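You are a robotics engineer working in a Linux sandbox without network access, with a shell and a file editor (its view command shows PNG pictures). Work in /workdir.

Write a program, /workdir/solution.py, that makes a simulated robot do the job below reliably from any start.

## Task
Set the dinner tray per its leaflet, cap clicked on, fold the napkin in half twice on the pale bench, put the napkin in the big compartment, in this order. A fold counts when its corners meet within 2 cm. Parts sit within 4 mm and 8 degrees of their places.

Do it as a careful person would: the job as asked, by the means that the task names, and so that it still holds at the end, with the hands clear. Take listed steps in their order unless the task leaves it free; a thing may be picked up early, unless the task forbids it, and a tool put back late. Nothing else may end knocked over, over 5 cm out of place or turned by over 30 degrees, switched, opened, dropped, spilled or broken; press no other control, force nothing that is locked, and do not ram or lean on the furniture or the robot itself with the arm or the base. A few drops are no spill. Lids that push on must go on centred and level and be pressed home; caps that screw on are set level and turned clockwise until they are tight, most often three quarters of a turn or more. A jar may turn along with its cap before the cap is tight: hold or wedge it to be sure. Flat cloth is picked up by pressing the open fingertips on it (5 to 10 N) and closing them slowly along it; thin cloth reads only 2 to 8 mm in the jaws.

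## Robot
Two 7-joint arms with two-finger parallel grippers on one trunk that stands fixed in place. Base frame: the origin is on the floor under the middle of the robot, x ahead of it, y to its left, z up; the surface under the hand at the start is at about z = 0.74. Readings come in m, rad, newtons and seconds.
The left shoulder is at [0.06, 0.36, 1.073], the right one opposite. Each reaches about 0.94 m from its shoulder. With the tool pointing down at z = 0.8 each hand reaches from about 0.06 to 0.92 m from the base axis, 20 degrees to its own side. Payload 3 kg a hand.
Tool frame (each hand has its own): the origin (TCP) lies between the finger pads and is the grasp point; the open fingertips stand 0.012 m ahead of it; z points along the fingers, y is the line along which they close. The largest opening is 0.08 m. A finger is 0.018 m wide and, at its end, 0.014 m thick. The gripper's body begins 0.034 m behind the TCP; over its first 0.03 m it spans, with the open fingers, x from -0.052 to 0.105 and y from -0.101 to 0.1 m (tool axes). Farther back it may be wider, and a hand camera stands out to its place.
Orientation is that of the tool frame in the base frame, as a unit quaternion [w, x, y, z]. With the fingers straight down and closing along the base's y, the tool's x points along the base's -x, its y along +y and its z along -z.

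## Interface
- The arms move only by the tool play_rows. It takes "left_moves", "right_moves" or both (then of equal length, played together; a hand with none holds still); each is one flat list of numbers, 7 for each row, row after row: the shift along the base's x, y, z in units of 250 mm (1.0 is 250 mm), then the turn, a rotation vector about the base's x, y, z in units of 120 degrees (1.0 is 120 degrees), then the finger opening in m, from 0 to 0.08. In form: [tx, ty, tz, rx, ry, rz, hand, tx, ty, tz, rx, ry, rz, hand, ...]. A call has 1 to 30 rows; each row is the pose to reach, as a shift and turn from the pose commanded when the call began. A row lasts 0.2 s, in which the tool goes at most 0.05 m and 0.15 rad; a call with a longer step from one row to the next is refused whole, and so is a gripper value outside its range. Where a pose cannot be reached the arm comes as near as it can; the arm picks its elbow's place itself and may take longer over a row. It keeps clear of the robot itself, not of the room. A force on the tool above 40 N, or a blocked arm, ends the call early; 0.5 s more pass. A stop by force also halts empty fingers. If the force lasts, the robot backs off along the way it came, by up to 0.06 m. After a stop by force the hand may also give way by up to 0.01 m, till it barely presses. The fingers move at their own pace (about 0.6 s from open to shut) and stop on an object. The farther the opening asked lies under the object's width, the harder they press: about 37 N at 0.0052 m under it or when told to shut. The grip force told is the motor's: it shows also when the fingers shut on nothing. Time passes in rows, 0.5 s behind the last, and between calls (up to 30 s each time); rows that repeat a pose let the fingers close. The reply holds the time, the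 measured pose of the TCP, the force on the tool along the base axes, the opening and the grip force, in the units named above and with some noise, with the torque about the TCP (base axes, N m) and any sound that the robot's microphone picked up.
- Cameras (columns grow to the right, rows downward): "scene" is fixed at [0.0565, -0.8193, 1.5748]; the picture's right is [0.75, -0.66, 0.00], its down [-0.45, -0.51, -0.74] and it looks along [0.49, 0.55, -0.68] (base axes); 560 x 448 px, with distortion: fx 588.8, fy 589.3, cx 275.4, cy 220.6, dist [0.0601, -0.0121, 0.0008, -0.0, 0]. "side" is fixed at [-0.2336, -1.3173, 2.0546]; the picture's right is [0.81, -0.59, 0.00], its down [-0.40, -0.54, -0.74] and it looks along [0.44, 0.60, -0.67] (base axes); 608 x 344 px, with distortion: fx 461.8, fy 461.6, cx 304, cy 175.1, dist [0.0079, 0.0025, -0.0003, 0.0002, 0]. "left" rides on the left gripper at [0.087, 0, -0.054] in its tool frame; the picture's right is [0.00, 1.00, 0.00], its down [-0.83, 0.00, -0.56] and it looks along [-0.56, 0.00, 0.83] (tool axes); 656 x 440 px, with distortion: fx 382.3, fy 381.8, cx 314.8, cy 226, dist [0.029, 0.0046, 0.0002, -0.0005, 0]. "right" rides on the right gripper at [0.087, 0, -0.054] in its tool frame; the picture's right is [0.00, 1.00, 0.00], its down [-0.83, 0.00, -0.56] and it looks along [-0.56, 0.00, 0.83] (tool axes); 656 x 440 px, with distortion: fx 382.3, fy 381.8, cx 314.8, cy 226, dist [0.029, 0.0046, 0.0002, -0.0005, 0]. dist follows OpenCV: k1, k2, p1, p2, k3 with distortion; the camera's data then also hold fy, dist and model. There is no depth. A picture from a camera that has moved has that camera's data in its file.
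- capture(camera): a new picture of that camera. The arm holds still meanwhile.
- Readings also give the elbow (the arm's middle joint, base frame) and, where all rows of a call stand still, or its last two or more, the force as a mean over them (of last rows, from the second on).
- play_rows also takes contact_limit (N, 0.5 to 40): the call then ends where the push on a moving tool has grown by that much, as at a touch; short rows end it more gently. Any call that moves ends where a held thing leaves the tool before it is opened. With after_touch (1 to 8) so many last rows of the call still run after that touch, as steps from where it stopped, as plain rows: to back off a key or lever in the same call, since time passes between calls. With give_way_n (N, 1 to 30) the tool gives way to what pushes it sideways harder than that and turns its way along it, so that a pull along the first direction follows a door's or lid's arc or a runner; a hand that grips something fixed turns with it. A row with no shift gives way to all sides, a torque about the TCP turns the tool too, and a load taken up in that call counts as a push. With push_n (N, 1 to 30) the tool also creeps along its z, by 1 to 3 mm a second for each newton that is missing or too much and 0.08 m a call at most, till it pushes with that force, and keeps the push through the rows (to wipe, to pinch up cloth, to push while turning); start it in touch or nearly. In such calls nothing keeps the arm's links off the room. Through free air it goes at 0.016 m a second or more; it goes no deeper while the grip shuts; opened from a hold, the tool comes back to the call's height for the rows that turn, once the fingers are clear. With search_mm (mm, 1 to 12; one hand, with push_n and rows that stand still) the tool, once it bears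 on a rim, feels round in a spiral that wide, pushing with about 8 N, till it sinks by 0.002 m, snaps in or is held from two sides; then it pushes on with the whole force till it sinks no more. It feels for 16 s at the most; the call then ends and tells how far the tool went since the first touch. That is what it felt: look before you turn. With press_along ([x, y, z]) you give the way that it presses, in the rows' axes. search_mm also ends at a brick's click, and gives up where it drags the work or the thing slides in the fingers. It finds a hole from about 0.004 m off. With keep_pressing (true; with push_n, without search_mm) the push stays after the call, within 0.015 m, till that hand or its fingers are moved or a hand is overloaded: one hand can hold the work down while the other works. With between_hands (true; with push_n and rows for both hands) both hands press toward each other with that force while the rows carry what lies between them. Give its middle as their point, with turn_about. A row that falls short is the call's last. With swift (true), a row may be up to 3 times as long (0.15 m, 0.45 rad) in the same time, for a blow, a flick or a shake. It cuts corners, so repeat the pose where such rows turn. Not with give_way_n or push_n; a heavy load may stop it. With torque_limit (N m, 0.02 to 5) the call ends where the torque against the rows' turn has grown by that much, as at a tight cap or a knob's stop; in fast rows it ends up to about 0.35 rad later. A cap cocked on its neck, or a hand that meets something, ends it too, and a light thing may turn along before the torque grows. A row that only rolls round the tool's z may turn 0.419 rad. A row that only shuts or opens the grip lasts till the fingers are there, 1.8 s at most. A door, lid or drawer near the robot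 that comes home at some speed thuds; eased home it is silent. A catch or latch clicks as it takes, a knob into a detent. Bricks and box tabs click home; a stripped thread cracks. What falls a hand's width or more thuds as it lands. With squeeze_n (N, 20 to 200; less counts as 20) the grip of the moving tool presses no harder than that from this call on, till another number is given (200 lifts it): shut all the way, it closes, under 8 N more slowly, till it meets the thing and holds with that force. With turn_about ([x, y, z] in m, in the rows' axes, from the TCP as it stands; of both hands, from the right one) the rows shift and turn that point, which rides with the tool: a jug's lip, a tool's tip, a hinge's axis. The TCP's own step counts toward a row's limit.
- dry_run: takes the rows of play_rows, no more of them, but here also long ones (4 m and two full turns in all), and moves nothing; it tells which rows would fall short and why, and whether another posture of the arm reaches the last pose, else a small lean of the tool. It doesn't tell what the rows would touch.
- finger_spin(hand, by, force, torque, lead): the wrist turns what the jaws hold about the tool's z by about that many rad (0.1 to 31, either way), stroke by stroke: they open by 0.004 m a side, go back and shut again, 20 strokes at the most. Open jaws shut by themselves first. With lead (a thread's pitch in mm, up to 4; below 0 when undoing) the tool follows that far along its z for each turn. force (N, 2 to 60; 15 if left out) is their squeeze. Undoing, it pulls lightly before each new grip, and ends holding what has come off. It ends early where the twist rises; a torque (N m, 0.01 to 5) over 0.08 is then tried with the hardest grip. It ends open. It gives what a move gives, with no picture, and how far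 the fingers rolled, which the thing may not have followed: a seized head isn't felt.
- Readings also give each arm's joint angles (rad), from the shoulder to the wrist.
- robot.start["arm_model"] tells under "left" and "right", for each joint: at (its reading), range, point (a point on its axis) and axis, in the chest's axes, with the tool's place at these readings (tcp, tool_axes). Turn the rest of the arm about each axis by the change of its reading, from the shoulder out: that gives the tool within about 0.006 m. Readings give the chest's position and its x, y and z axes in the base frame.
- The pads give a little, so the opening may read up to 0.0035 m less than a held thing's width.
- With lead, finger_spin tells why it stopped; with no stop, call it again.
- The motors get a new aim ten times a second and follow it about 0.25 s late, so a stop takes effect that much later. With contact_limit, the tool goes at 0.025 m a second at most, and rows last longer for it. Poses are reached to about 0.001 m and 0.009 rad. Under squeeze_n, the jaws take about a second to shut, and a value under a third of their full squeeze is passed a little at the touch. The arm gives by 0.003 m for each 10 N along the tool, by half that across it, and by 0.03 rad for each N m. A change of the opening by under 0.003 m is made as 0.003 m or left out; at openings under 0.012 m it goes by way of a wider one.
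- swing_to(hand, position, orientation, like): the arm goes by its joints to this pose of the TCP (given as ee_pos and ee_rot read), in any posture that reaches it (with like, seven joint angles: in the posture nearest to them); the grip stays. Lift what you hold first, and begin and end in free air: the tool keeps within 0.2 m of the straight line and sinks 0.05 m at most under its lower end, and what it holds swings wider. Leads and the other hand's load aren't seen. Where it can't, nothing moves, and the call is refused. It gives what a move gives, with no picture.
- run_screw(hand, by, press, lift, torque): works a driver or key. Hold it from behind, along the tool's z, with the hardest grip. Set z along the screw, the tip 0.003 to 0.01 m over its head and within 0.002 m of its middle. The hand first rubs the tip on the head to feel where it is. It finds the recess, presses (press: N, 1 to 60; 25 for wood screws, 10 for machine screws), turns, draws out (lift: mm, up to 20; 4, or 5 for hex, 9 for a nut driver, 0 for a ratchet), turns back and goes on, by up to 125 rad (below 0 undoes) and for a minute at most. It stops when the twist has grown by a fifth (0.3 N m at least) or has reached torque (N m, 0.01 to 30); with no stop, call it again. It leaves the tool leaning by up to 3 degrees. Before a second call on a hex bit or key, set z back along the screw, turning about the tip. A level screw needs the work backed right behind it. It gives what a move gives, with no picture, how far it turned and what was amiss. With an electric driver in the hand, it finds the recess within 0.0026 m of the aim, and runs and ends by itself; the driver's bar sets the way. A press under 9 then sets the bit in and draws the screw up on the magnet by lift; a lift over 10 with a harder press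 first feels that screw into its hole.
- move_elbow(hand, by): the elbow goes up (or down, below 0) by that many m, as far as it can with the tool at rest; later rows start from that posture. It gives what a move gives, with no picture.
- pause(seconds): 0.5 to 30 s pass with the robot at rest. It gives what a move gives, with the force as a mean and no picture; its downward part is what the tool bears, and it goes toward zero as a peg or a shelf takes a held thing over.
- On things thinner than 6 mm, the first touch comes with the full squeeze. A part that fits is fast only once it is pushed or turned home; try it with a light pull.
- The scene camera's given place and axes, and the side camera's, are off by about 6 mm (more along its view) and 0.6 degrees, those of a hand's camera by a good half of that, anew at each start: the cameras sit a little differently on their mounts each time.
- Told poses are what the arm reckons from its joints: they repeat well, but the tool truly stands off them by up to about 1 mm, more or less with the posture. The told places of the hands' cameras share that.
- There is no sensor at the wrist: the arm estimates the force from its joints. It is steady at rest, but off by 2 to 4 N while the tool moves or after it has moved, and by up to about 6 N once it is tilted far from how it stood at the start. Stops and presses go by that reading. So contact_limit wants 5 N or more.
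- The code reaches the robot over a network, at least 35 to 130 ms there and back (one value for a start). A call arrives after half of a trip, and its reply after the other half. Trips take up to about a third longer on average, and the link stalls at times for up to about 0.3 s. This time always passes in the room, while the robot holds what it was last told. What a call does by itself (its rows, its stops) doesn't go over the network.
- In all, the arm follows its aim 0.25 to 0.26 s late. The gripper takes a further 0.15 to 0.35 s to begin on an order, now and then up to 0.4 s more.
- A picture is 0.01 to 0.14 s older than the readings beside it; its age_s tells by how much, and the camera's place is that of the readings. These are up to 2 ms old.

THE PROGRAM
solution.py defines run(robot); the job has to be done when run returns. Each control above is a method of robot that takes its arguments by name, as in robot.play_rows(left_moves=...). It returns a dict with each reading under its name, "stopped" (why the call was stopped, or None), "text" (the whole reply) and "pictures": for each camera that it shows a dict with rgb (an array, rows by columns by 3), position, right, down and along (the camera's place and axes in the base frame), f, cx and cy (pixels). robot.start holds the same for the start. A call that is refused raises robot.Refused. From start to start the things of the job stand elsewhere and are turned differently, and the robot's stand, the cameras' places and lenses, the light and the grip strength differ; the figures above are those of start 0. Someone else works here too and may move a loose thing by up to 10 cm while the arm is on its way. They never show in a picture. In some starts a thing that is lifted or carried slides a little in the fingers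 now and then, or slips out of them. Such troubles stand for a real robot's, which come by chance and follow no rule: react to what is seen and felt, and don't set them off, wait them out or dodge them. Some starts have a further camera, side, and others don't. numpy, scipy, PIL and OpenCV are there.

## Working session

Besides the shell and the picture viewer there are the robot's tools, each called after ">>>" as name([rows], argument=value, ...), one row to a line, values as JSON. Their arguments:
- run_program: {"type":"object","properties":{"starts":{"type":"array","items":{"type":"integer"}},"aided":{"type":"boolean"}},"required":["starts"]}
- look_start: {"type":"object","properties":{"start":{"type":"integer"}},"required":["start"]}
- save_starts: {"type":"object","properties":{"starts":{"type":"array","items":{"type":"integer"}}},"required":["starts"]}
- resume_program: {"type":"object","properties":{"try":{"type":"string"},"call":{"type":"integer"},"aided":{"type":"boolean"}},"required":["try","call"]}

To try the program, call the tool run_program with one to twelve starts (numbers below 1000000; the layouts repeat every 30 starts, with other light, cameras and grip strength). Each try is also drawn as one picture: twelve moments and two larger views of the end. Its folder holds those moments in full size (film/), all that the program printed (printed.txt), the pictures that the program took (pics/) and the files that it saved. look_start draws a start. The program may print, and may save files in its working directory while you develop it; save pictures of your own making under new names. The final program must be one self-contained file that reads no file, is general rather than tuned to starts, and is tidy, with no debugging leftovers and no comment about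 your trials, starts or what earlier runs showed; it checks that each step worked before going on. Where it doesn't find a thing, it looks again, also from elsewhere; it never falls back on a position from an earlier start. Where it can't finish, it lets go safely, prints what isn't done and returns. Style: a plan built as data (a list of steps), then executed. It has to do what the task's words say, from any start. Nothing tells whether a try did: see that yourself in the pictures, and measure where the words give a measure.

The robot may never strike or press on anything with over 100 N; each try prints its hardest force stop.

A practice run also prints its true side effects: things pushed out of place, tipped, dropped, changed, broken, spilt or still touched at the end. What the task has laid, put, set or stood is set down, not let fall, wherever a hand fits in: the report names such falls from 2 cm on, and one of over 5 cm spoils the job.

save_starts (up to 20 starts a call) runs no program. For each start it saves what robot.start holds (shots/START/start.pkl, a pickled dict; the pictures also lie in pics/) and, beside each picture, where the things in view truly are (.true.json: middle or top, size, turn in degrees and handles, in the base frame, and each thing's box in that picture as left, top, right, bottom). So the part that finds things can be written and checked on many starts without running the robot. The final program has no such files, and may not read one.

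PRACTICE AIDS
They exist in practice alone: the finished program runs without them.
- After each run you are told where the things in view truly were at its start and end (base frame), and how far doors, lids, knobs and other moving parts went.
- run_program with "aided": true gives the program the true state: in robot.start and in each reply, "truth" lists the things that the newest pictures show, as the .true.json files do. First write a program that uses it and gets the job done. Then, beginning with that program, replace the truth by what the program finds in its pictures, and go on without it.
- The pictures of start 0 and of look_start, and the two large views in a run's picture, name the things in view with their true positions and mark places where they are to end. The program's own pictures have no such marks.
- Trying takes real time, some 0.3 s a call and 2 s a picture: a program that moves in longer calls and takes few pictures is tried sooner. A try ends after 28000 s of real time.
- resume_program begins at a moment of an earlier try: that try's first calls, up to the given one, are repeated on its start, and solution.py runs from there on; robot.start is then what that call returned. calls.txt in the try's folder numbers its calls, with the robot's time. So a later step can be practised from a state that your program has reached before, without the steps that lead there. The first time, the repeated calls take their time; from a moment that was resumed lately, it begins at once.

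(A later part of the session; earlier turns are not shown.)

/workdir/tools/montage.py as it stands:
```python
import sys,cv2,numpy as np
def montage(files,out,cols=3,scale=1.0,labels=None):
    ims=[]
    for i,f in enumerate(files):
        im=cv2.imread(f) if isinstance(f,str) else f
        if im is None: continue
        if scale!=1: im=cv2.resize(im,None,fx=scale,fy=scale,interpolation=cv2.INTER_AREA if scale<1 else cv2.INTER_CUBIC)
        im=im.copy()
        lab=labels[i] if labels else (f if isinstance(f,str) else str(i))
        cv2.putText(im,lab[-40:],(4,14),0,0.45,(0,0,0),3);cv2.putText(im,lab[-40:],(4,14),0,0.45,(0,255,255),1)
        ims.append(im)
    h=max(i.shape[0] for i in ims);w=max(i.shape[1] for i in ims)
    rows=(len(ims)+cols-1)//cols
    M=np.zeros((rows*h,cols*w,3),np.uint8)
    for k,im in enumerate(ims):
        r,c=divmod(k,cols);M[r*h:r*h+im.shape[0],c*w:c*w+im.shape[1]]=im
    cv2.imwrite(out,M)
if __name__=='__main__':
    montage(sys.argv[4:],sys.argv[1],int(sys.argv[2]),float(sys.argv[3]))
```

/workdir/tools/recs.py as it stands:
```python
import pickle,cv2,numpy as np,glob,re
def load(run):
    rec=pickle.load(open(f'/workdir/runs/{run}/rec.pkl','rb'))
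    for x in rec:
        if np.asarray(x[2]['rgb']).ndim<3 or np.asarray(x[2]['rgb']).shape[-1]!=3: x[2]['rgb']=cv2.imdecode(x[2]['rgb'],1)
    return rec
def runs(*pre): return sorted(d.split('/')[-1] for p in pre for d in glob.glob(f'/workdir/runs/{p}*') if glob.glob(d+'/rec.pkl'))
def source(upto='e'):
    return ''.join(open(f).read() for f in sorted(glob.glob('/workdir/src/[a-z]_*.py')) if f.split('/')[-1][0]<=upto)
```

```bash
cd /workdir; cat src/b_arms.py; cat dev/t2.py dev/t3.py; cat tools/build.sh tools/sum.py tools/vec.py tools/hem.py
```

```text
# ---------------------------------------------------------------- arms

SHOULDER = {"left": np.array([0.06, 0.36]), "right": np.array([0.06, -0.36])}
WRIST_MIDDLE = {"left": -45.0, "right": 45.0}   # the middle of the yaw's range, from the arm's bearing
WRIST_SWING = 150.0
SAFE_HEIGHT = 0.89                              # the TCP passes over all that lies on the bench


def free_yaw(hand, xy, yaw):
    """The yaw as the wrist counts it at this spot, and how far it lies from the end of its range."""
    middle = bearing(xy[:2] - SHOULDER[hand]) + WRIST_MIDDLE[hand]
    return middle + wrap(yaw - middle), WRIST_SWING - abs(wrap(yaw - middle))


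class Arms:
    """Moves the hands through waypoints (position, rotation, opening); None keeps the last value."""

    def __init__(self, robot):
        self.robot = robot
        self.state = robot.start
        self.snaps = 0          # how often the microphone has heard something click home
        self.grip = {hand: min(WIDE, robot.start[hand + "_opening"]) for hand in HANDS}

    def pos(self, hand):
        return np.array(self.state[hand + "_ee_pos"], float)

    def rot(self, hand):
        w, x, y, z = self.state[hand + "_ee_rot"]
        return Rotation.from_quat([x, y, z, w])

    def tips(self, hand):
        return self.pos(hand) + self.rot(hand).apply([0, 0, TIP])

    def yaw(self, hand):
        return free_yaw(hand, self.pos(hand), bearing(self.rot(hand).apply([0, 1, 0])) - 90)[0]

    def opening(self, hand):
        return self.state[hand + "_opening"]

    def holds(self, hand):
        return self.opening(hand) > self.grip[hand] + 0.001 and self.state[hand + "_grasp_force"] > 1

    def call(self, name, **arguments):
        reply = getattr(self.robot, name)(**arguments)
        if "left_ee_pos" in reply:
            self.state = reply
        self.snaps += "snap" in reply["text"].partition("heard")[2]
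        return reply

    def _rows(self, paths, speed, turn_speed):
        """Cuts the legs between waypoints into rows, the same number for both hands."""
        last = {hand: (self.pos(hand), self.rot(hand), self.grip[hand]) for hand in paths}
        rows = {hand: [] for hand in paths}
        for leg in zip(*paths.values()):
            goals, count = {}, 1
            for hand, waypoint in zip(paths, leg):
                given = tuple(waypoint) + (None,) * (3 - len(waypoint))
                p, r, g = (old if new is None else new for old, new in zip(last[hand], given))
                goals[hand] = (np.asarray(p, float), r, g)
                count = max(count, math.ceil(norm(p - last[hand][0]) / (speed * ROW_TIME)),
                            math.ceil((r * last[hand][1].inv()).magnitude() / (turn_speed * ROW_TIME)))
            for hand, (p, r, g) in goals.items():
                p0, r0, _ = last[hand]
                turn = (r * r0.inv()).as_rotvec()
                rows[hand] += [(p0 + (p - p0) * k / count, Rotation.from_rotvec(turn * k / count) * r0, g)
                               for k in range(1, count + 1)]
            last = goals
        return rows

    def _moves(self, rows):
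        moves = {}
        for hand, own in rows.items():
            p0, r0 = self.pos(hand), self.rot(hand)
            moves[hand + "_moves"] = [float(v) for p, r, g in own for v in (
                *((p - p0) / 0.25), *((r * r0.inv()).as_rotvec() / math.radians(120)), np.clip(g, 0, WIDE))]
        return moves

    def follow(self, paths, speed=0.2, turn_speed=0.7, **options):
        """Plays {hand: waypoints}; gives why it was stopped, or None."""
        rows = self._rows(paths, speed, turn_speed)
        total = len(next(iter(rows.values())))
        size = math.ceil(total / math.ceil(total / 30))
        for first in range(0, total, size):
            part = {hand: own[first:first + size] for hand, own in rows.items()}
            reply = self.call("play_rows", **self._moves(part), **options)
            self.grip.update({hand: own[-1][2] for hand, own in part.items()})
            if reply["stopped"]:
                return reply["stopped"]
            for hand, own in part.items():
                p, r, _ = own[-1]
                if "push_n" not in options and (norm(self.pos(hand) - p) > 0.015
                                                or (self.rot(hand) * r.inv()).magnitude() > 0.08):
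                    return f"the {hand} arm fell short"
        return None

    def move(self, hand, *waypoints, **options):
        return self.follow({hand: list(waypoints)}, **options)

    def go(self, *poses, **options):
        """Plays a list of {hand: waypoint}, which has to run through."""
        stopped = self.follow({hand: [pose[hand] for pose in poses] for hand in poses[0]}, **options)
        if stopped:
            raise Failed(stopped)

    def rise(self, hand, by, opening=None):
        return self.move(hand, (self.pos(hand) + by * UP, None, opening), speed=0.12)

    def straighten(self, hand, slack=0.7):
        """Brings the elbow back over the line from shoulder to hand, if it has wandered off."""
        joints = self.state[hand + "_joint angles"]
        toward = math.radians(bearing(self.pos(hand)[:2] - SHOULDER[hand]))
        if max(abs(joints[2]), abs(joints[4])) > slack:
            self.go({hand: (at(self.pos(hand), max(self.pos(hand)[2], SAFE_HEIGHT + 0.06)),)})
            roll = toward - math.radians(self.yaw(hand))
            side = 1 if hand == "right" else -1
            with contextlib.suppress(self.robot.Refused):
                self.call("swing_to", hand=hand, position=self.state[hand + "_ee_pos"],
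                          orientation=self.state[hand + "_ee_rot"],
                          like=[side * toward, joints[1], 0.0, joints[3], 0.0, joints[5], side * roll])

    def travel(self, **goals):
        """Takes empty hands up, over and down to their waypoints, turning each wrist the way it can."""
        legs = [{}, {}, {}, {}]
        for hand, (position, rotation, opening) in goals.items():
            self.straighten(hand)
            here = self.pos(hand)
            first, last = (at(p, max(p[2], SAFE_HEIGHT)) for p in (here, position))
            turn = free_yaw(hand, position, bearing(rotation.apply([0, 1, 0])) - 90)[0] - self.yaw(hand)
            halfway = Rotation.from_euler("z", -turn / 2, degrees=True) * rotation
            for leg, waypoint in zip(legs, [(first,), ((first + last) / 2, halfway, opening), (last, rotation),
                                            (position,)]):
                leg[hand] = waypoint
        self.go(*legs, speed=0.24)


def note_truth(tag,part,pose,score=None):
    ts=[t for t in SPY[0].truth or [] if part.name in t['name'] and (part is not CUP or 'lid' not in t['name'])]
    if not ts: print('T',tag,part.name,pose,score); return
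    t=min(ts,key=lambda t:norm(pose[:3]-t['centre'])); print('T',tag,part.name,'err',((pose[:3]-t['centre'])*1000).round(1),'tilt',round(pose[3],1),t['tilt'],'yaw',round(pose[4]),score and round(score,2))
def spy(name,after):
    f=globals()[name]
    def g(*a,**k):
        r=f(*a,**k); after(r,*a,**k); return r
    globals()[name]=g
spy('measure',lambda r,job,part,*a: note_truth('measure',part,r) if r is not None else print('T measure none',part.name))
spy('find_lying',lambda r,*a: print('T   lying',[(p.round(3),round(float(s),2)) for p,s in r]))
spy('find_part',lambda r,view,part,m,tilt: sys._getframe(2).f_code.co_name!='parts_in' and print('T   close',tilt,[(round(p[3]),round(float(s),2)) for p,s in r[:3]]))
spy('parts_in',lambda r,job,view,part,tilt: print('T found',part.name,tilt,[round(float(s),2) for _,s in r]) if tilt and part is not STICK or not r or r[-1][1]<.6 else 0)
spy('survey',lambda r,job: print('T survey',job.tray,job.prep,job.leaflet,job.edge,job.mount['right']))
def nap():
    t=[t for t in SPY[0].truth or [] if t['name']=='napkin']
    return (np.array(t[0]['own_corners']),t[0]) if t else (None,None)
def nap_line():
    C,t=nap()
    if C is None: return 'no truth'
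    d=lambda i,j: round(1000*norm(C[i]-C[j]))
    return f"{(C*1000).round().astype(int).tolist()} open {t['lies_open']} d01 {d(0,1)} d23 {d(2,3)} d03 {d(0,3)} d12 {d(1,2)} d02 {d(0,2)} d13 {d(1,3)}".replace(', ',',')
_ci=Cloth.__init__
def _cloth(self,*a,**k):
    _ci(self,*a,**k)
    print('C',sys._getframe(2).f_code.co_name,self.whole,f'{self.area/NAPKIN**2:.3f}',(self.corners*1000).round().astype(int).tolist(),[round(1000*v) for v in self.sides]); print('N',nap_line())
Cloth.__init__=_cloth
spy('pinch',lambda r,arms,grips,*a,**k: print('P',[(h,arms.opening(h),arms.state[h+'_grasp_force']) for h in grips]))
spy('left_sees',lambda r,*a: print('C left sees',r))
_attempt=attempt
def attempt(job,action,step):
    print('STEP',step.what,action.__name__,'call',SPY[0].n); ok=_attempt(job,action,step)
    if action is check_seat: print('T offsets',{s.part.name:(o*1000).round(1).tolist() for s,o in job.offsets.items()},job.tray)
    return ok
run=harness(run)
# tracing of cloth moves and state dumps; use after dev/t2.py
STATES={}
_attempt2=attempt
def attempt(job,action,step):
    ok=_attempt2(job,action,step)
    STATES[SPY[0].n]=pickle.dumps({k:(v if k!='cloth' or v is None else dict(vars(v),points=v.points[::7],view=getattr(v.view,'index',None))) for k,v in vars(job).items() if k in('mount','cast','edge','leaflet','tray','prep','napkin','cloth','deep_bite')}|{'done':[s.what for s in PLAN if s.result in job.done]})
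    pickle.dump(STATES,open('states.pkl','wb')); return ok
def restore(run,call,undo=()):
    S=pickle.load(open(f'/workdir/runs/{run}/states.pkl','rb')); d=pickle.loads(S[max(k for k in S if k<=call)]); i0=Job.__init__
    def init(self,robot):
        i0(self,robot)
        for k,v in d.items():
            if k=='cloth' and v is not None: c=Cloth.__new__(Cloth); vars(c).update(v); v=c; c.view=old_view(run,c.view) if vars(c).get('view') is not None else None
            if k=='done': v={s.result for s in PLAN if s.what in v and s.result not in undo}
            setattr(self,k,v)
        for st in PLAN[1:8]: self.offsets[st.result]=np.zeros(2)
        for h in HANDS:
            if self.arms.opening(h)<0.013: self.arms.grip[h]=0.0
        JOB[0]=self
    Job.__init__=init
JOB=[None]
_ji=Job.__init__
def _jinit(self,robot): _ji(self,robot); JOB[0]=self
Job.__init__=_jinit
def snap(tag,*cams):
    for c in cams:
        if c in HANDS: JOB[0].look(c,tag=tag)
        else:
            r=JOB[0].arms.call('capture',camera=c); pic=dict(r['pictures'][c]); pic['rgb']=cv2.imencode('.png',np.asarray(pic['rgb']))[1]
            REC.append((tag,c,pic,r.get('truth'),{}))
    A=JOB[0].arms
    print('N',tag,nap_line(),'tips',[(A.tips(h)*1000).round().astype(int).tolist() for h in HANDS])
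def trace(fn,first,cams):
    """plays the go() calls of function fn pose by pose from its first-th go on, with pictures"""
    g0=Arms.go; count=[0,0]
    def go(self,*poses,**k):
        if sys._getframe(1).f_code.co_name!=fn: return g0(self,*poses,**k)
        count[0]+=1
        if count[0]<first: return g0(self,*poses,**k)
        for p in poses:
            g0(self,p,**k); count[1]+=1; snap(f'{fn}{count[1]}',*cams)
    Arms.go=go
def stop_after(result):
    del PLAN[[s.result for s in PLAN].index(result)+1:]
def variant(options):
    k=int(open('/workdir/variant').read()); open('/workdir/variant','w').write(str(k+1)); print('V',k,options[k%len(options)]); return options[k%len(options)]
def true_corners(job):
    C,_=nap(); job.cloth.corners=C[:,:2].copy()
def before(name,f):
    """runs f(job) before the step function name"""
    for i,s in enumerate(PLAN):
        if s.act.__name__==name:
            def g(job,r,a=s.act): f(job); a(job,r)
            g.__name__=name; PLAN[i]=s._replace(act=g)
def old_view(run,i):
    x=pickle.load(open(f'/workdir/runs/{run}/rec.pkl','rb'))[i]
    return View(dict(x[2],rgb=cv2.imdecode(x[2]['rgb'],1)),x[4]['mount'],x[4]['cast'],x[4][x[1]+'_opening'])
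#!/bin/bash
# build.sh [dev harness file]: concatenates src into solution.py
cd /workdir; cat src/[a-z]_*.py > solution.py
[ -n "$1" ] && cat dev/harness.py "$@" >> solution.py
python3 -m pyflakes solution.py 2>/dev/null; python3 -c "import ast;ast.parse(open('solution.py').read())"
import sys,re,glob
for pre in sys.argv[1:]:
  for d in sorted(glob.glob(f'/workdir/runs/{pre}*/log.txt'),key=lambda d:int(d.split('start')[-1].split('/')[0])):
    out=[]; step=''; last=None; C=''
    L=open(d).read().split('\n')
    def flush():
        if last and step.startswith('check'):
            g=dict(re.findall(r'(d\d\d|open) ([\d.]+)',last)); s=step[6:]
            if s in('spread','smooth'): out.append(f"{s[:2]} {g['open']}/{C}")
            elif s in('fold_once','creased'): out.append(f"F1 {g['d01']},{g['d23']}")
            else: out.append(f"{'F2' if s=='fold_twice' else 'END' if s=='stowed' else s[:2]} {max(int(v) for k,v in g.items() if k!='open')}")
    for l in L:
        if l.startswith('STEP'): flush(); step=l.split(' call')[0].split()[-1]; last=None
        elif l.startswith('N [['): last=l
        elif l.startswith('C ') and len(l.split())>3: C=l.split()[3][1:4]
        elif l.startswith('V '): out.append(l)
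        elif l.startswith('P '): pass
        elif re.match(r'[a-z].*: |Not done|[A-Za-z]*Error',l): flush(); last=None; out.append('!'+(step+':'+l.split(': ',1)[-1])[:70])
    flush()
    print(d.split('/')[-2].replace('start','s'),'; '.join(out))
import sys,re,glob
import numpy as np
for pre in sys.argv[1:]:
  for d in sorted(glob.glob(f'/workdir/runs/{pre}*/log.txt'),key=lambda d:int(d.split('start')[-1].split('/')[0])):
    out={}; step=''
    for l in open(d):
        if l.startswith('STEP'): step=l.split(' call')[0].split()[-1]
        elif l.startswith('N [[') and step in('check_fold_once','check_creased','check_fold_twice','check_pressed','check_stowed'):
            C=np.array(eval(l.split()[1])); out[step[6:]]=str((C[1:]-C[0]).tolist() if step not in('check_fold_once','check_creased') else [(C[1]-C[0]).tolist(),(C[2]-C[3]).tolist()]).replace(' ','')
    print(d.split('/')[-2].replace('start','s'),*out.values())
import sys,re,glob,ast,numpy as np
# hem.py run : per start, strip length left free while held (true c0/c1 - hands), corner offsets from the tips, F2 result
for d in sorted(glob.glob(f'/workdir/runs/{sys.argv[1]}_*')):
    L=open(d+'/log.txt').read().split('\n'); step=''; rows=[]; hands=None; P=None
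    for i,l in enumerate(L):
        if l.startswith('STEP'): step=l.split(' call')[0].split()[-1]
        m=re.search(r'l\[\d+\] (\[.*?\]).*?o=([\d.]+).*r\[\d+\] (\[.*?\]).*?o=([\d.]+)',l)
        if m: hands=np.array([ast.literal_eval(m[1]),ast.literal_eval(m[3])])*1000; op=(float(m[2]),float(m[4]))
        if l.startswith('N [[') and step in('fold_twice','check_fold_twice'):
            C=np.array(ast.literal_eval(l[2:l.index(']]')+2])); rows.append((step,C,hands,op))
    f=[r for r in rows if r[0]=='fold_twice']; c=[r for r in rows if r[0]!='fold_twice']
    if len(f)<3 or not c: continue
    _,C,H,op=f[-1]; E=c[-1][1]
    print(d[-3:].replace('t',' '),'x %.0f'%H[0,0],'free-hand',(C[:2,0].mean()-H[0,0]).round(),'y',(C[0,1]-H[0,1]).round(),'c2,c3 from tips',(C[2:]-H[0]+(0,0,12)).round().astype(int).tolist(),'op',np.round(np.array(op)*1000,1),'moved',(E[0]-C[0])[:2],'F2',(E[2:]-E[0]).tolist())
```

```bash
cd /workdir; python3 tools/vec.py 109; ls tries 2>/dev/null | tail -3; ls; cat tools/show.py
```

```text
109_s32 [[3,-13,6],[5,-9,-1]] [[2,-12,5],[5,-8,-1]] [[8,-11,0],[26,5,17],[-5,-1,17]] [[8,-11,-1],[-2,0,9],[-12,0,6]] [[6,-8,0],[0,0,9],[-10,-2,10]]
109_s33 [[3,-12,1],[3,-6,-1]] [[3,-12,1],[3,-6,-1]] [[3,-11,0],[3,5,14],[-5,8,10]] [[4,-11,-1],[-1,8,2],[-7,8,3]] [[0,-9,-1],[3,6,2],[-5,9,4]]
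109_s34 [[6,-8,-2],[4,-6,-1]] [[6,-8,-2],[4,-6,-1]] [[5,-8,-1],[-1,-2,12],[-9,-1,13]] [[5,-8,-1],[-7,-1,5],[-15,-1,5]] [[4,-8,-1],[-5,2,6],[-14,3,6]]
109_s35 [[11,-9,0],[9,-6,-2]] [[11,-9,0],[9,-6,-2]] [[5,-13,0],[15,-2,8],[6,-1,14]] [[5,-14,0],[9,4,4],[0,3,5]] [[6,-6,-1],[5,5,3],[-2,4,4]]
109_s36 [[3,-11,1],[2,-6,-1]] [[3,-11,1],[2,-6,-1]] [[2,-11,0],[21,-26,14],[10,-25,19]] [[3,-11,0],[-36,-30,14],[-41,-25,6]] [[3,-8,1],[-59,-69,14],[-62,-61,10]]
109_s37 [[6,-9,-1],[3,-6,-1]] [[6,-9,-1],[3,-6,-1]] [[1,-10,0],[-6,-7,9],[-20,-3,3]] [[1,-11,-1],[-11,-6,6],[-21,-3,-1]] [[4,-7,-1],[-8,-5,7],[-19,-7,-1]]
109_s38 [[5,-10,-8],[4,-8,-1]] [[5,-10,-8],[4,-8,-1]] [[2,-10,-8],[14,-4,13],[6,2,11]] [[5,-11,-4],[6,-1,6],[1,3,1]] [[4,-7,-5],[7,-2,4],[-2,-1,2]]
109_s39 [[5,-9,-1],[4,-6,-1]] [[5,-9,-1],[4,-6,-1]] [[4,-8,-1],[16,-15,9],[11,-10,15]] [[6,-7,-1],[-49,-23,2],[-55,-21,3]]
109_s41 [[8,-8,-2],[4,-6,-1]] [[8,-8,-2],[4,-6,-1]] [[6,-9,-3],[22,1,6],[-5,0,16]] [[6,-9,-1],[-1,2,6],[-11,1,6]] [[5,-7,-1],[-3,2,6],[-12,0,7]]
109_s42 [[5,-12,4],[6,-8,0]] [[3,-12,5],[7,-8,0]] [[7,-9,0],[72,6,4],[71,9,4]] [[8,-8,0],[69,8,4],[72,5,4]] [[7,-9,-1],[75,4,3],[77,3,3]]
109_s44 [[13,-7,-3],[2,-7,0]] [[13,-7,-3],[2,-7,0]] [[10,-8,-3],[13,-8,17],[7,-1,14]] [[10,-7,-2],[3,-4,6],[1,1,7]] [[9,-5,-3],[-1,-15,5],[-4,-13,6]]
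109_s50 [[2,-10,-7],[4,-6,-1]] [[2,-10,-7],[4,-6,-1]] [[0,-9,-8],[3,2,11],[-1,5,11]] [[3,-11,-3],[-1,3,6],[-4,5,6]] [[5,-6,-4],[-2,-4,6],[-4,-5,6]]
dev
pics
runs
shots
solution.py
src
start0
tools
variant
view
import sys,pickle; sys.path.insert(0,'/workdir/tools')
from recs import *
from montage import montage
exec(source('z'))
# show.py cols scale run:tag ...
ims=[];labs=[]
for a in sys.argv[3:]:
    r,rx=a.split(':')
    for i,x in enumerate(load(r)):
        if re.fullmatch(rx,x[0]) or re.fullmatch(rx,str(i)):
            im=np.asarray(x[2]['rgb'])[...,::-1].astype(float); im=np.clip(im*235/np.percentile(im,99),0,255).astype(np.uint8).copy()
            v=View(x[2],x[4].get('mount',np.zeros(6)))
            for t in x[3] or []:
                if t['name']=='napkin':
                    for k,p in enumerate(v.project(np.array(t['own_corners']))):
                        p=tuple(int(c) for c in p); cv2.circle(im,p,3,(255,0,255),-1); cv2.putText(im,str(k),(p[0]+4,p[1]-4+12*(k%2)),0,.55,(200,0,0),2)
            ims.append(im); labs.append(r.replace('start','s')+f' {i} '+x[0])
montage(ims,'/workdir/view/out.png',int(sys.argv[1]),float(sys.argv[2]),labs)
```

```bash
cd /workdir; python3 tools/hem.py 109; python3 tools/land.py 109; python3 - <<'E'
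import sys; sys.path.insert(0,'tools')
from recs import *
for r in ('109_start36','109_start42'):
    print(r,[(i,x[0],x[1]) for i,x in enumerate(load(r))][-22:])
E
```

```text
 32 x 492 free-hand -77.0 y 35.0 c2,c3 from tips [[2, 7, -2], [2, 14, -1]] op [3.6 4.1] moved [-30 -14] F2 [[26, 5, 17], [-5, -1, 17]]
 33 x 549 free-hand -77.0 y 43.0 c2,c3 from tips [[1, 10, -6], [1, 17, -2]] op [5.7 9.9] moved [-3  0] F2 [[3, 5, 14], [-5, 8, 10]]
 34 x 546 free-hand -79.0 y 42.0 c2,c3 from tips [[0, 11, -4], [1, 16, -1]] op [ 3.6 11.9] moved [-1  0] F2 [[-1, -2, 12], [-9, -1, 13]]
 35 x 546 free-hand -74.0 y 47.0 c2,c3 from tips [[0, 6, 3], [1, 10, 3]] op [2.8 3. ] moved [-1  0] F2 [[15, -2, 8], [6, -1, 14]]
 36 x 546 free-hand -57.0 y 58.0 c2,c3 from tips [[0, 0, -2], [0, 11, -1]] op [ 4.2 10.6] moved [-2  1] F2 [[21, -26, 14], [10, -25, 19]]
 37 x 548 free-hand -76.0 y 47.0 c2,c3 from tips [[1, 11, -6], [4, 11, 16]] op [ 3.9 12.2] moved [5 9] F2 [[-6, -7, 9], [-20, -3, 3]]
 38 x 544 free-hand -76.0 y 36.0 c2,c3 from tips [[1, 6, -5], [7, 15, 8]] op [6.1 8.6] moved [ 0 -1] F2 [[14, -4, 13], [6, 2, 11]]
 39 x 545 free-hand -61.0 y 55.0 c2,c3 from tips [[0, 0, 0], [0, 11, -3]] op [ 3.2 10.8] moved [-1 -1] F2 [[16, -15, 9], [11, -10, 15]]
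 41 x 548 free-hand -80.0 y 35.0 c2,c3 from tips [[0, 8, -3], [1, 14, -1]] op [3.2 8.3] moved [0 0] F2 [[22, 1, 6], [-5, 0, 16]]
 42 x 476 free-hand -75.0 y 42.0 c2,c3 from tips [[0, 8, -3], [1, 15, -3]] op [3.4 8.8] moved [-51 -20] F2 [[72, 6, 4], [71, 9, 4]]
 44 x 545 free-hand -76.0 y 37.0 c2,c3 from tips [[1, 9, -5], [1, 16, -2]] op [5.3 6.7] moved [0 0] F2 [[13, -8, 17], [7, -1, 14]]
 50 x 593 free-hand -75.0 y 30.0 c2,c3 from tips [[1, 10, -5], [1, 16, -2]] op [3.4 2. ] moved [-1 -1] F2 [[3, 2, 11], [-1, 5, 11]]
109_s32 cor3err [4 1] free err [1 3] z 741 swerve 18 c3-tips 14 rel-c0 [ 59 -17] F2 c3-rel [-94  2] c2-rel [-63  8] pr c3-rel [-100  1] c2-rel [-90  1] c0 moved [-29 -16]
109_s33 cor3err [ 3 -2] free err [ 0 -4] z 741 swerve 19 c3-tips 17 rel-c0 [ 56 -19] F2 c3-rel [-64 27] c2-rel [-56 24] pr c3-rel [-66 23] c2-rel [-60 23] c0 moved [-3 -4]
109_s34 cor3err [ 2 -2] free err [-1 -2] z 744 swerve 24 c3-tips 16 rel-c0 [ 55 -21] F2 c3-rel [-65 20] c2-rel [-57 19] pr c3-rel [-72 17] c2-rel [-64 17] c0 moved [-2 -3]
109_s35 cor3err [ 9 -2] free err [-2 1] z 741 swerve 28 c3-tips 10 rel-c0 [ 57 -18] F2 c3-rel [-52 17] c2-rel [-43 16] pr c3-rel [-60 17] c2-rel [-51 18] c0 moved [-3 -4]
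109_s36 cor3err [ 0 -2] free err [ -4 -13] z 741 swerve 38 c3-tips 11 rel-c0 [ 53 -35] F2 c3-rel [-45 11] c2-rel [-34 10] pr c3-rel [-95  8] c2-rel [-90  3] c0 moved [-1 -2]
109_s37 cor3err [ 3 -2] free err [ 3 -4] z 742 swerve 28 c3-tips 11 rel-c0 [ 60 -26] F2 c3-rel [-75 32] c2-rel [-61 28] pr c3-rel [-76 31] c2-rel [-66 28] c0 moved [5 8]
109_s38 cor3err [2 1] free err [-5 0] z 748 swerve 20 c3-tips 15 rel-c0 [ 52 -19] F2 c3-rel [-46 20] c2-rel [-38 14] pr c3-rel [-52 19] c2-rel [-48 15] c0 moved [-1 -3]
109_s39 cor3err [ 1 -1] free err [-4 -2] z 743 swerve 36 c3-tips 11 rel-c0 [ 54 -27] F2 c3-rel [-44 16] c2-rel [-39 11] pr c3-rel [-109  -1] c2-rel [-103  -3] c0 moved [ 0 -7]
109_s41 cor3err [3 0] free err [ 0 -3] z 745 swerve 20 c3-tips 14 rel-c0 [ 57 -18] F2 c3-rel [-62 18] c2-rel [-35 19] pr c3-rel [-73 17] c2-rel [-63 18] c0 moved [-5 -2]
109_s42 cor3err [ 4 -2] free err [ 2 -2] z 741 swerve 25 c3-tips 15 rel-c0 [ 59 -22] F2 c3-rel [-39 11] c2-rel [-38  8] pr c3-rel [-39  1] c2-rel [-42  4] c0 moved [-52 -26]
109_s44 cor3err [ 1 -1] free err [-4 -4] z 747 swerve 19 c3-tips 16 rel-c0 [ 52 -20] F2 c3-rel [-45 19] c2-rel [-39 12] pr c3-rel [-53 18] c2-rel [-51 13] c0 moved [-2 -3]
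109_s50 cor3err [ 1 -2] free err [-10 -2] z 749 swerve 14 c3-tips 16 rel-c0 [ 48 -15] F2 c3-rel [-50 19] c2-rel [-46 16] pr c3-rel [-57 19] c2-rel [-54 17] c0 moved [-5 -1]
109_start36 [(4, 'survey', 'right'), (5, 'survey', 'right'), (6, 'survey', 'right'), (7, 'survey', 'right'), (8, 'survey', 'right'), (9, 'look_down_on', 'right'), (10, 'see_napkin', 'left'), (11, 'take_edge', 'right'), (12, 'take_edge', 'left'), (13, 'take_edge', 'left'), (14, 'see_napkin', 'right'), (15, 'see_napkin', 'right'), (16, 'see_napkin', 'right'), (17, 'see_napkin', 'right'), (18, 'left_sees', 'left'), (19, 'left_sees', 'left'), (20, 'left_sees', 'left'), (21, 'see_napkin', 'right'), (22, 'iron', 'left'), (23, 'iron', 'left'), (24, 'see_napkin', 'right'), (25, 'see_napkin', 'right')]
109_start42 [(5, 'survey', 'right'), (6, 'survey', 'right'), (7, 'survey', 'right'), (8, 'survey', 'right'), (9, 'look_down_on', 'right'), (10, 'see_napkin', 'left'), (11, 'take_edge', 'right'), (12, 'take_edge', 'left'), (13, 'take_edge', 'left'), (14, 'see_napkin', 'right'), (15, 'see_napkin', 'right'), (16, 'see_napkin', 'right'), (17, 'see_napkin', 'right'), (18, 'left_sees', 'left'), (19, 'left_sees', 'left'), (20, 'left_sees', 'left'), (21, 'see_napkin', 'right'), (22, 'see_napkin', 'right'), (23, 'iron', 'left'), (24, 'iron', 'left'), (25, 'see_napkin', 'right'), (26, 'see_napkin', 'right')]
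```

```bash
cd /workdir; cat tools/crop.py tools/at.py
```

```text
import sys; sys.path.insert(0,'/workdir/tools')
from recs import *
from montage import montage
exec(source('z'))
# crop.py cols scale x0 x1 y0 y1 run:regex
cols,sc=int(sys.argv[1]),float(sys.argv[2]); x0,x1,y0,y1=map(int,sys.argv[3:7]); ims=[];labs=[]
for a in sys.argv[7:]:
    r,rx=a.split(':')
    for i,x in enumerate(load(r)):
        if re.fullmatch(rx,x[0]) or re.fullmatch(rx,str(i)):
            im=np.asarray(x[2]['rgb'])[...,::-1].astype(float); im=np.clip(255*(im/np.percentile(im,99))**.75,0,255).astype(np.uint8)
            im=cv2.resize(im[y0:y1,x0:x1],None,fx=sc,fy=sc,interpolation=cv2.INTER_CUBIC)
            v=View(x[2],x[4].get('mount',np.zeros(6)))
            for t in x[3] or []:
                if t['name']=='napkin':
                    for k,p in enumerate(v.project(np.array(t['own_corners']))):
                        cv2.circle(im,(int((p[0]-x0)*sc),int((p[1]-y0)*sc)),2,[(255,0,0),(0,0,255),(0,140,0),(255,0,255)][k],-1)
            ims.append(im); labs.append(r.replace('start','s')+f' {i} '+x[0])
montage(ims,'/workdir/view/out.png',cols,1.0,labs)
import sys,re
# at.py run step  -> "run:index" of the last look during the last STEP with that function name
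out=[]
for r in sys.argv[2:]:
    step='';idx=None
    for l in open(f'/workdir/runs/{r}/log.txt'):
        if l.startswith('STEP'): step=l.split(' call')[0].split()[-1]
        elif l.startswith('LOOK') and step==sys.argv[1]: idx=l.split()[1]
    if idx: out.append(f'{r}:{idx}')
print(*out)
```

```bash
cd /workdir; python3 tools/show.py 4 0.5 "109_start36:17|19|20|21" "109_start39:17|19|20|21" "109_start34:17|19|20|21" "109_start42:18|20|21|22"
```

```text
(no output)
```

View /workdir/view/out.png

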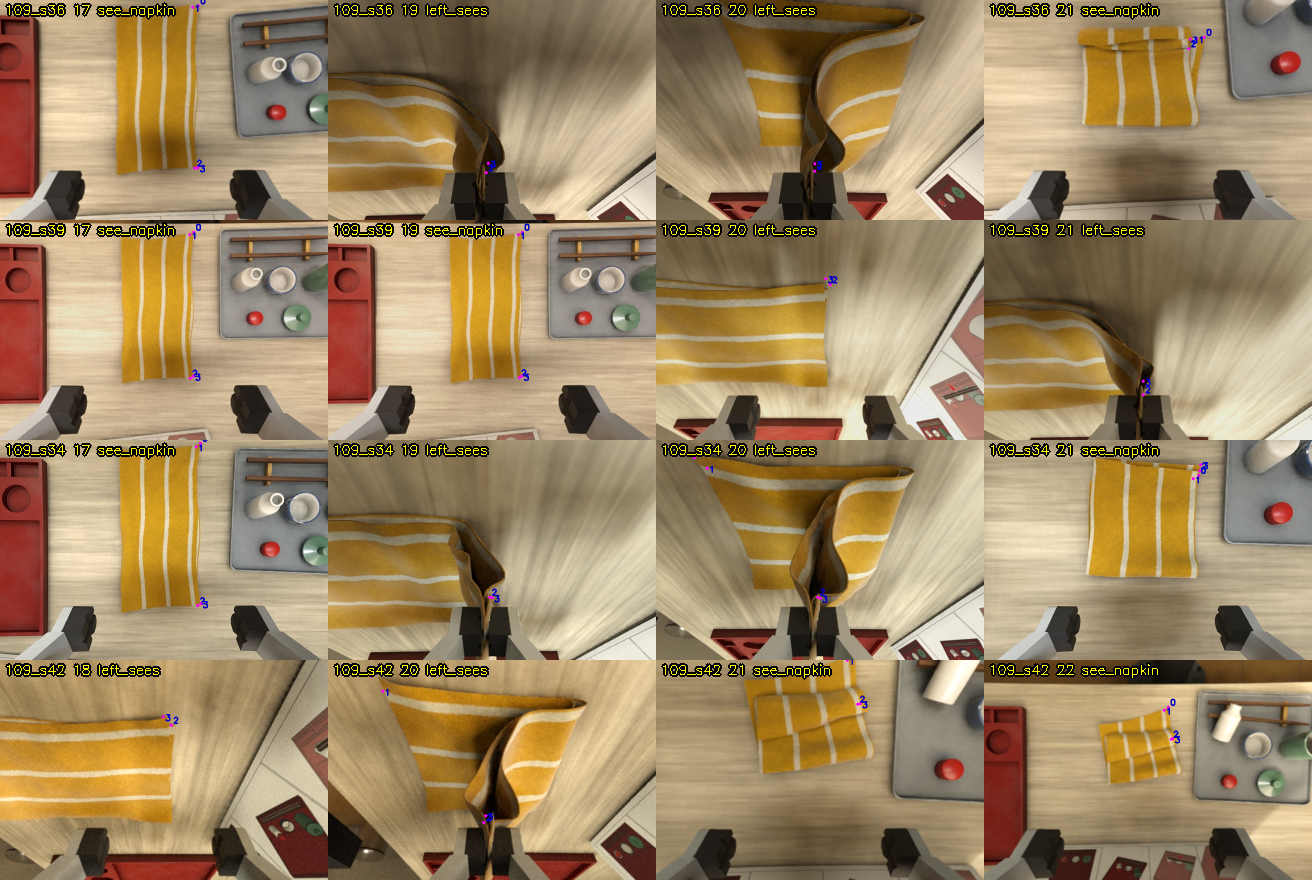

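```bash
cd /workdir; for r in 106 107; do python3 tools/land.py $r | cut -c1-8,60-200; grep -h "over(0\|end, job.napkin" $(ls -d runs/${r}_* | head -1)/solution.py | head -8; done; ls -d runs/108*; grep -n "def looking_at" -A8 src/*.py; grep -n "def tips_at" -B8 -A4 src/a_base.py
```

```text
106_s32 ips 15 rel-c0 [ 58 -17] F2 c3-rel [-44 18] c2-rel [-26 18] pr c3-rel [-50 16] c2-rel [-38 13] c0 moved [-3 -3]
106_s40 ps 15 rel-c0 [ 52 -13] F2 c3-rel [-54 17] c2-rel [-38 17] pr c3-rel [-59 16] c2-rel [-39 17] c0 moved [1 0]
106_s42 c3-tips 16 rel-c0 [56 -7] F2 c3-rel [-55 27] c2-rel [-40 16] pr c3-rel [-56 27] c2-rel [-52 18] c0 moved [-4 -1]
106_s43 ips 19 rel-c0 [58 -2] F2 c3-rel [-40 19] c2-rel [-24 11] pr c3-rel [-20 21] c2-rel [-16 16] c0 moved [-2 6]
106_s44 -tips 18 rel-c0 [ 51 -14] F2 c3-rel [-45 18] c2-rel [-39 16] pr c3-rel [-46 17] c2-rel [-40 14] c0 moved [-1 -1]
106_s45 ips 16 rel-c0 [ 51 -12] F2 c3-rel [-60 19] c2-rel [-51 18] pr c3-rel [-63 19] c2-rel [-51 18] c0 moved [0 1]
106_s46 -tips 16 rel-c0 [ 57 -13] F2 c3-rel [-48 24] c2-rel [-13 17] pr c3-rel [-56 26] c2-rel [-28 20] c0 moved [-1 -2]
106_s47 ps 14 rel-c0 [52 -9] F2 c3-rel [-41 18] c2-rel [-38 12] pr c3-rel [-42 17] c2-rel [-39 11] c0 moved [-1 -1]
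106_s48 -tips 17 rel-c0 [ 50 -11] F2 c3-rel [-44 27] c2-rel [-20 16] pr c3-rel [-56 24] c2-rel [-55 13] c0 moved [-14 -6]
106_s49 ips 14 rel-c0 [ 52 -13] F2 c3-rel [-46 21] c2-rel [-43 16] pr c3-rel [-47 21] c2-rel [-43 17] c0 moved [-2 -1]
106_s54 tips 15 rel-c0 [55 -7] F2 c3-rel [-49 22] c2-rel [-49 14] pr c3-rel [-50 22] c2-rel [-51 15] c0 moved [0 0]
    end, job.napkin = free + (0.003, 0.007 - beside), free + (0.08, -0.08)
    arms.go(over(0.075, 0.785), over(0.052, 0.762), speed=0.06)
    arms.go(*[over(0.052, 0.762, 0.04)] * 6)
    arms.go(over(0.045, 0.756), over(0.01, 0.756), over(-0.005, 0.752), over(-0.012, 0.747), over(-0.012, 0.747),
    arms.go(over(-0.012, 0.78, 0.05), over(0.01, 0.83), speed=0.08)
107_s32 s 16 rel-c0 [ 60 -16] F2 c3-rel [-47 14] c2-rel [-41  6] pr c3-rel [-47 14] c2-rel [-46  8] c0 moved [2 1]
107_s42 s 13 rel-c0 [ 59 -16] F2 c3-rel [-28 21] c2-rel [0 2] pr c3-rel [-92 25] c2-rel [-92  9] c0 moved [-7 0]
107_s43 -tips 19 rel-c0 [ 55 -19] F2 c3-rel [-29  3] c2-rel [-44 14] pr c3-rel [-104 -11] c2-rel [-28 13] c0 moved [-79 -21]
107_s50 -tips 13 rel-c0 [ 52 -18] F2 c3-rel [-23 14] c2-rel [-8 7] pr c3-rel [-74 15] c2-rel [-75 10] c0 moved [-5 -4]
107_s52 ips 16 rel-c0 [ 59 -17] F2 c3-rel [-61 28] c2-rel [-53 21] pr c3-rel [-61 25] c2-rel [-59 20] c0 moved [ 0 -3]
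107_s53 ips 11 rel-c0 [ 56 -18] F2 c3-rel [23 3] c2-rel [23 -6] pr c3-rel [12 8] c2-rel [16 -3] c0 moved [-12 -6]
107_s54 ips 15 rel-c0 [ 58 -17] F2 c3-rel [-16 26] c2-rel [-10 18] pr c3-rel [-70 34] c2-rel [-70 20] c0 moved [-1 1]
107_s55 ips 16 rel-c0 [ 61 -16] F2 c3-rel [-48 24] c2-rel [-44 17] pr c3-rel [-58 24] c2-rel [-57 19] c0 moved [-1 -3]
    end, job.napkin = free + (0, 0.002 - beside), free + (0.08, -0.08)
    arms.go(over(0.073, 0.795), over(0.058, 0.775), speed=0.06)
    arms.go(*[over(0.058, 0.775, 0.05)] * 4)
    arms.go(over(0.078, 0.795), over(0.084, 0.795, 0.0), over(0.084, 0.775), over(0.084, 0.751), over(0.034, 0.751),
            over(0.03, 0.77), speed=0.06)
    arms.go(over(0.03, 0.83, 0.05), speed=0.1)
runs/108_start32
runs/108_start33
runs/108_start34
runs/108_start35
runs/108_start36
runs/108_start37
runs/108_start38
runs/108_start39
runs/108_start41
runs/108_start44
runs/108_start47
runs/108_start50
src/a_base.py:84:def looking_at(xy, height, yaw=0.0, pitch=34.0, opening=WIDE):
src/a_base.py-85-    """The waypoint from which a hand's camera, this high over the bench, has a spot in its middle."""
src/a_base.py-86-    rotation = down(yaw, pitch)
src/a_base.py-87-    sight = rotation.apply(SIGHT)
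src/a_base.py-88-    return at(xy, BENCH) + sight * height / sight[2] - rotation.apply(CAMERA), rotation, opening
src/a_base.py-89-
src/a_base.py-90-
71-    return np.stack([offset @ ahead, offset @ left_of(ahead)], -1)
72-
73-
74-def down(yaw=0.0, pitch=0.0):
75-    """Fingers down. At yaw 0 the camera is on the robot's side; pitch leans the fingertips toward it."""
76-    return Rotation.from_euler("yz", [pitch, yaw], degrees=True) * FINGERS_DOWN
77-
78-
79:def tips_at(point, rotation, opening=None):
80-    """The waypoint that brings the fingertips to a point."""
81-    return np.asarray(point, float) - rotation.apply([0, 0, TIP]), rotation, opening
82-
83-
```

```bash
cd /workdir; python3 tools/show.py 3 0.66 "109_start34:iron" $(python3 tools/at.py check_pressed 109_start34) "109_start37:iron" $(python3 tools/at.py check_pressed 109_start37) "109_start38:iron" $(python3 tools/at.py check_pressed 109_start38)
```

```text
(no output)
```

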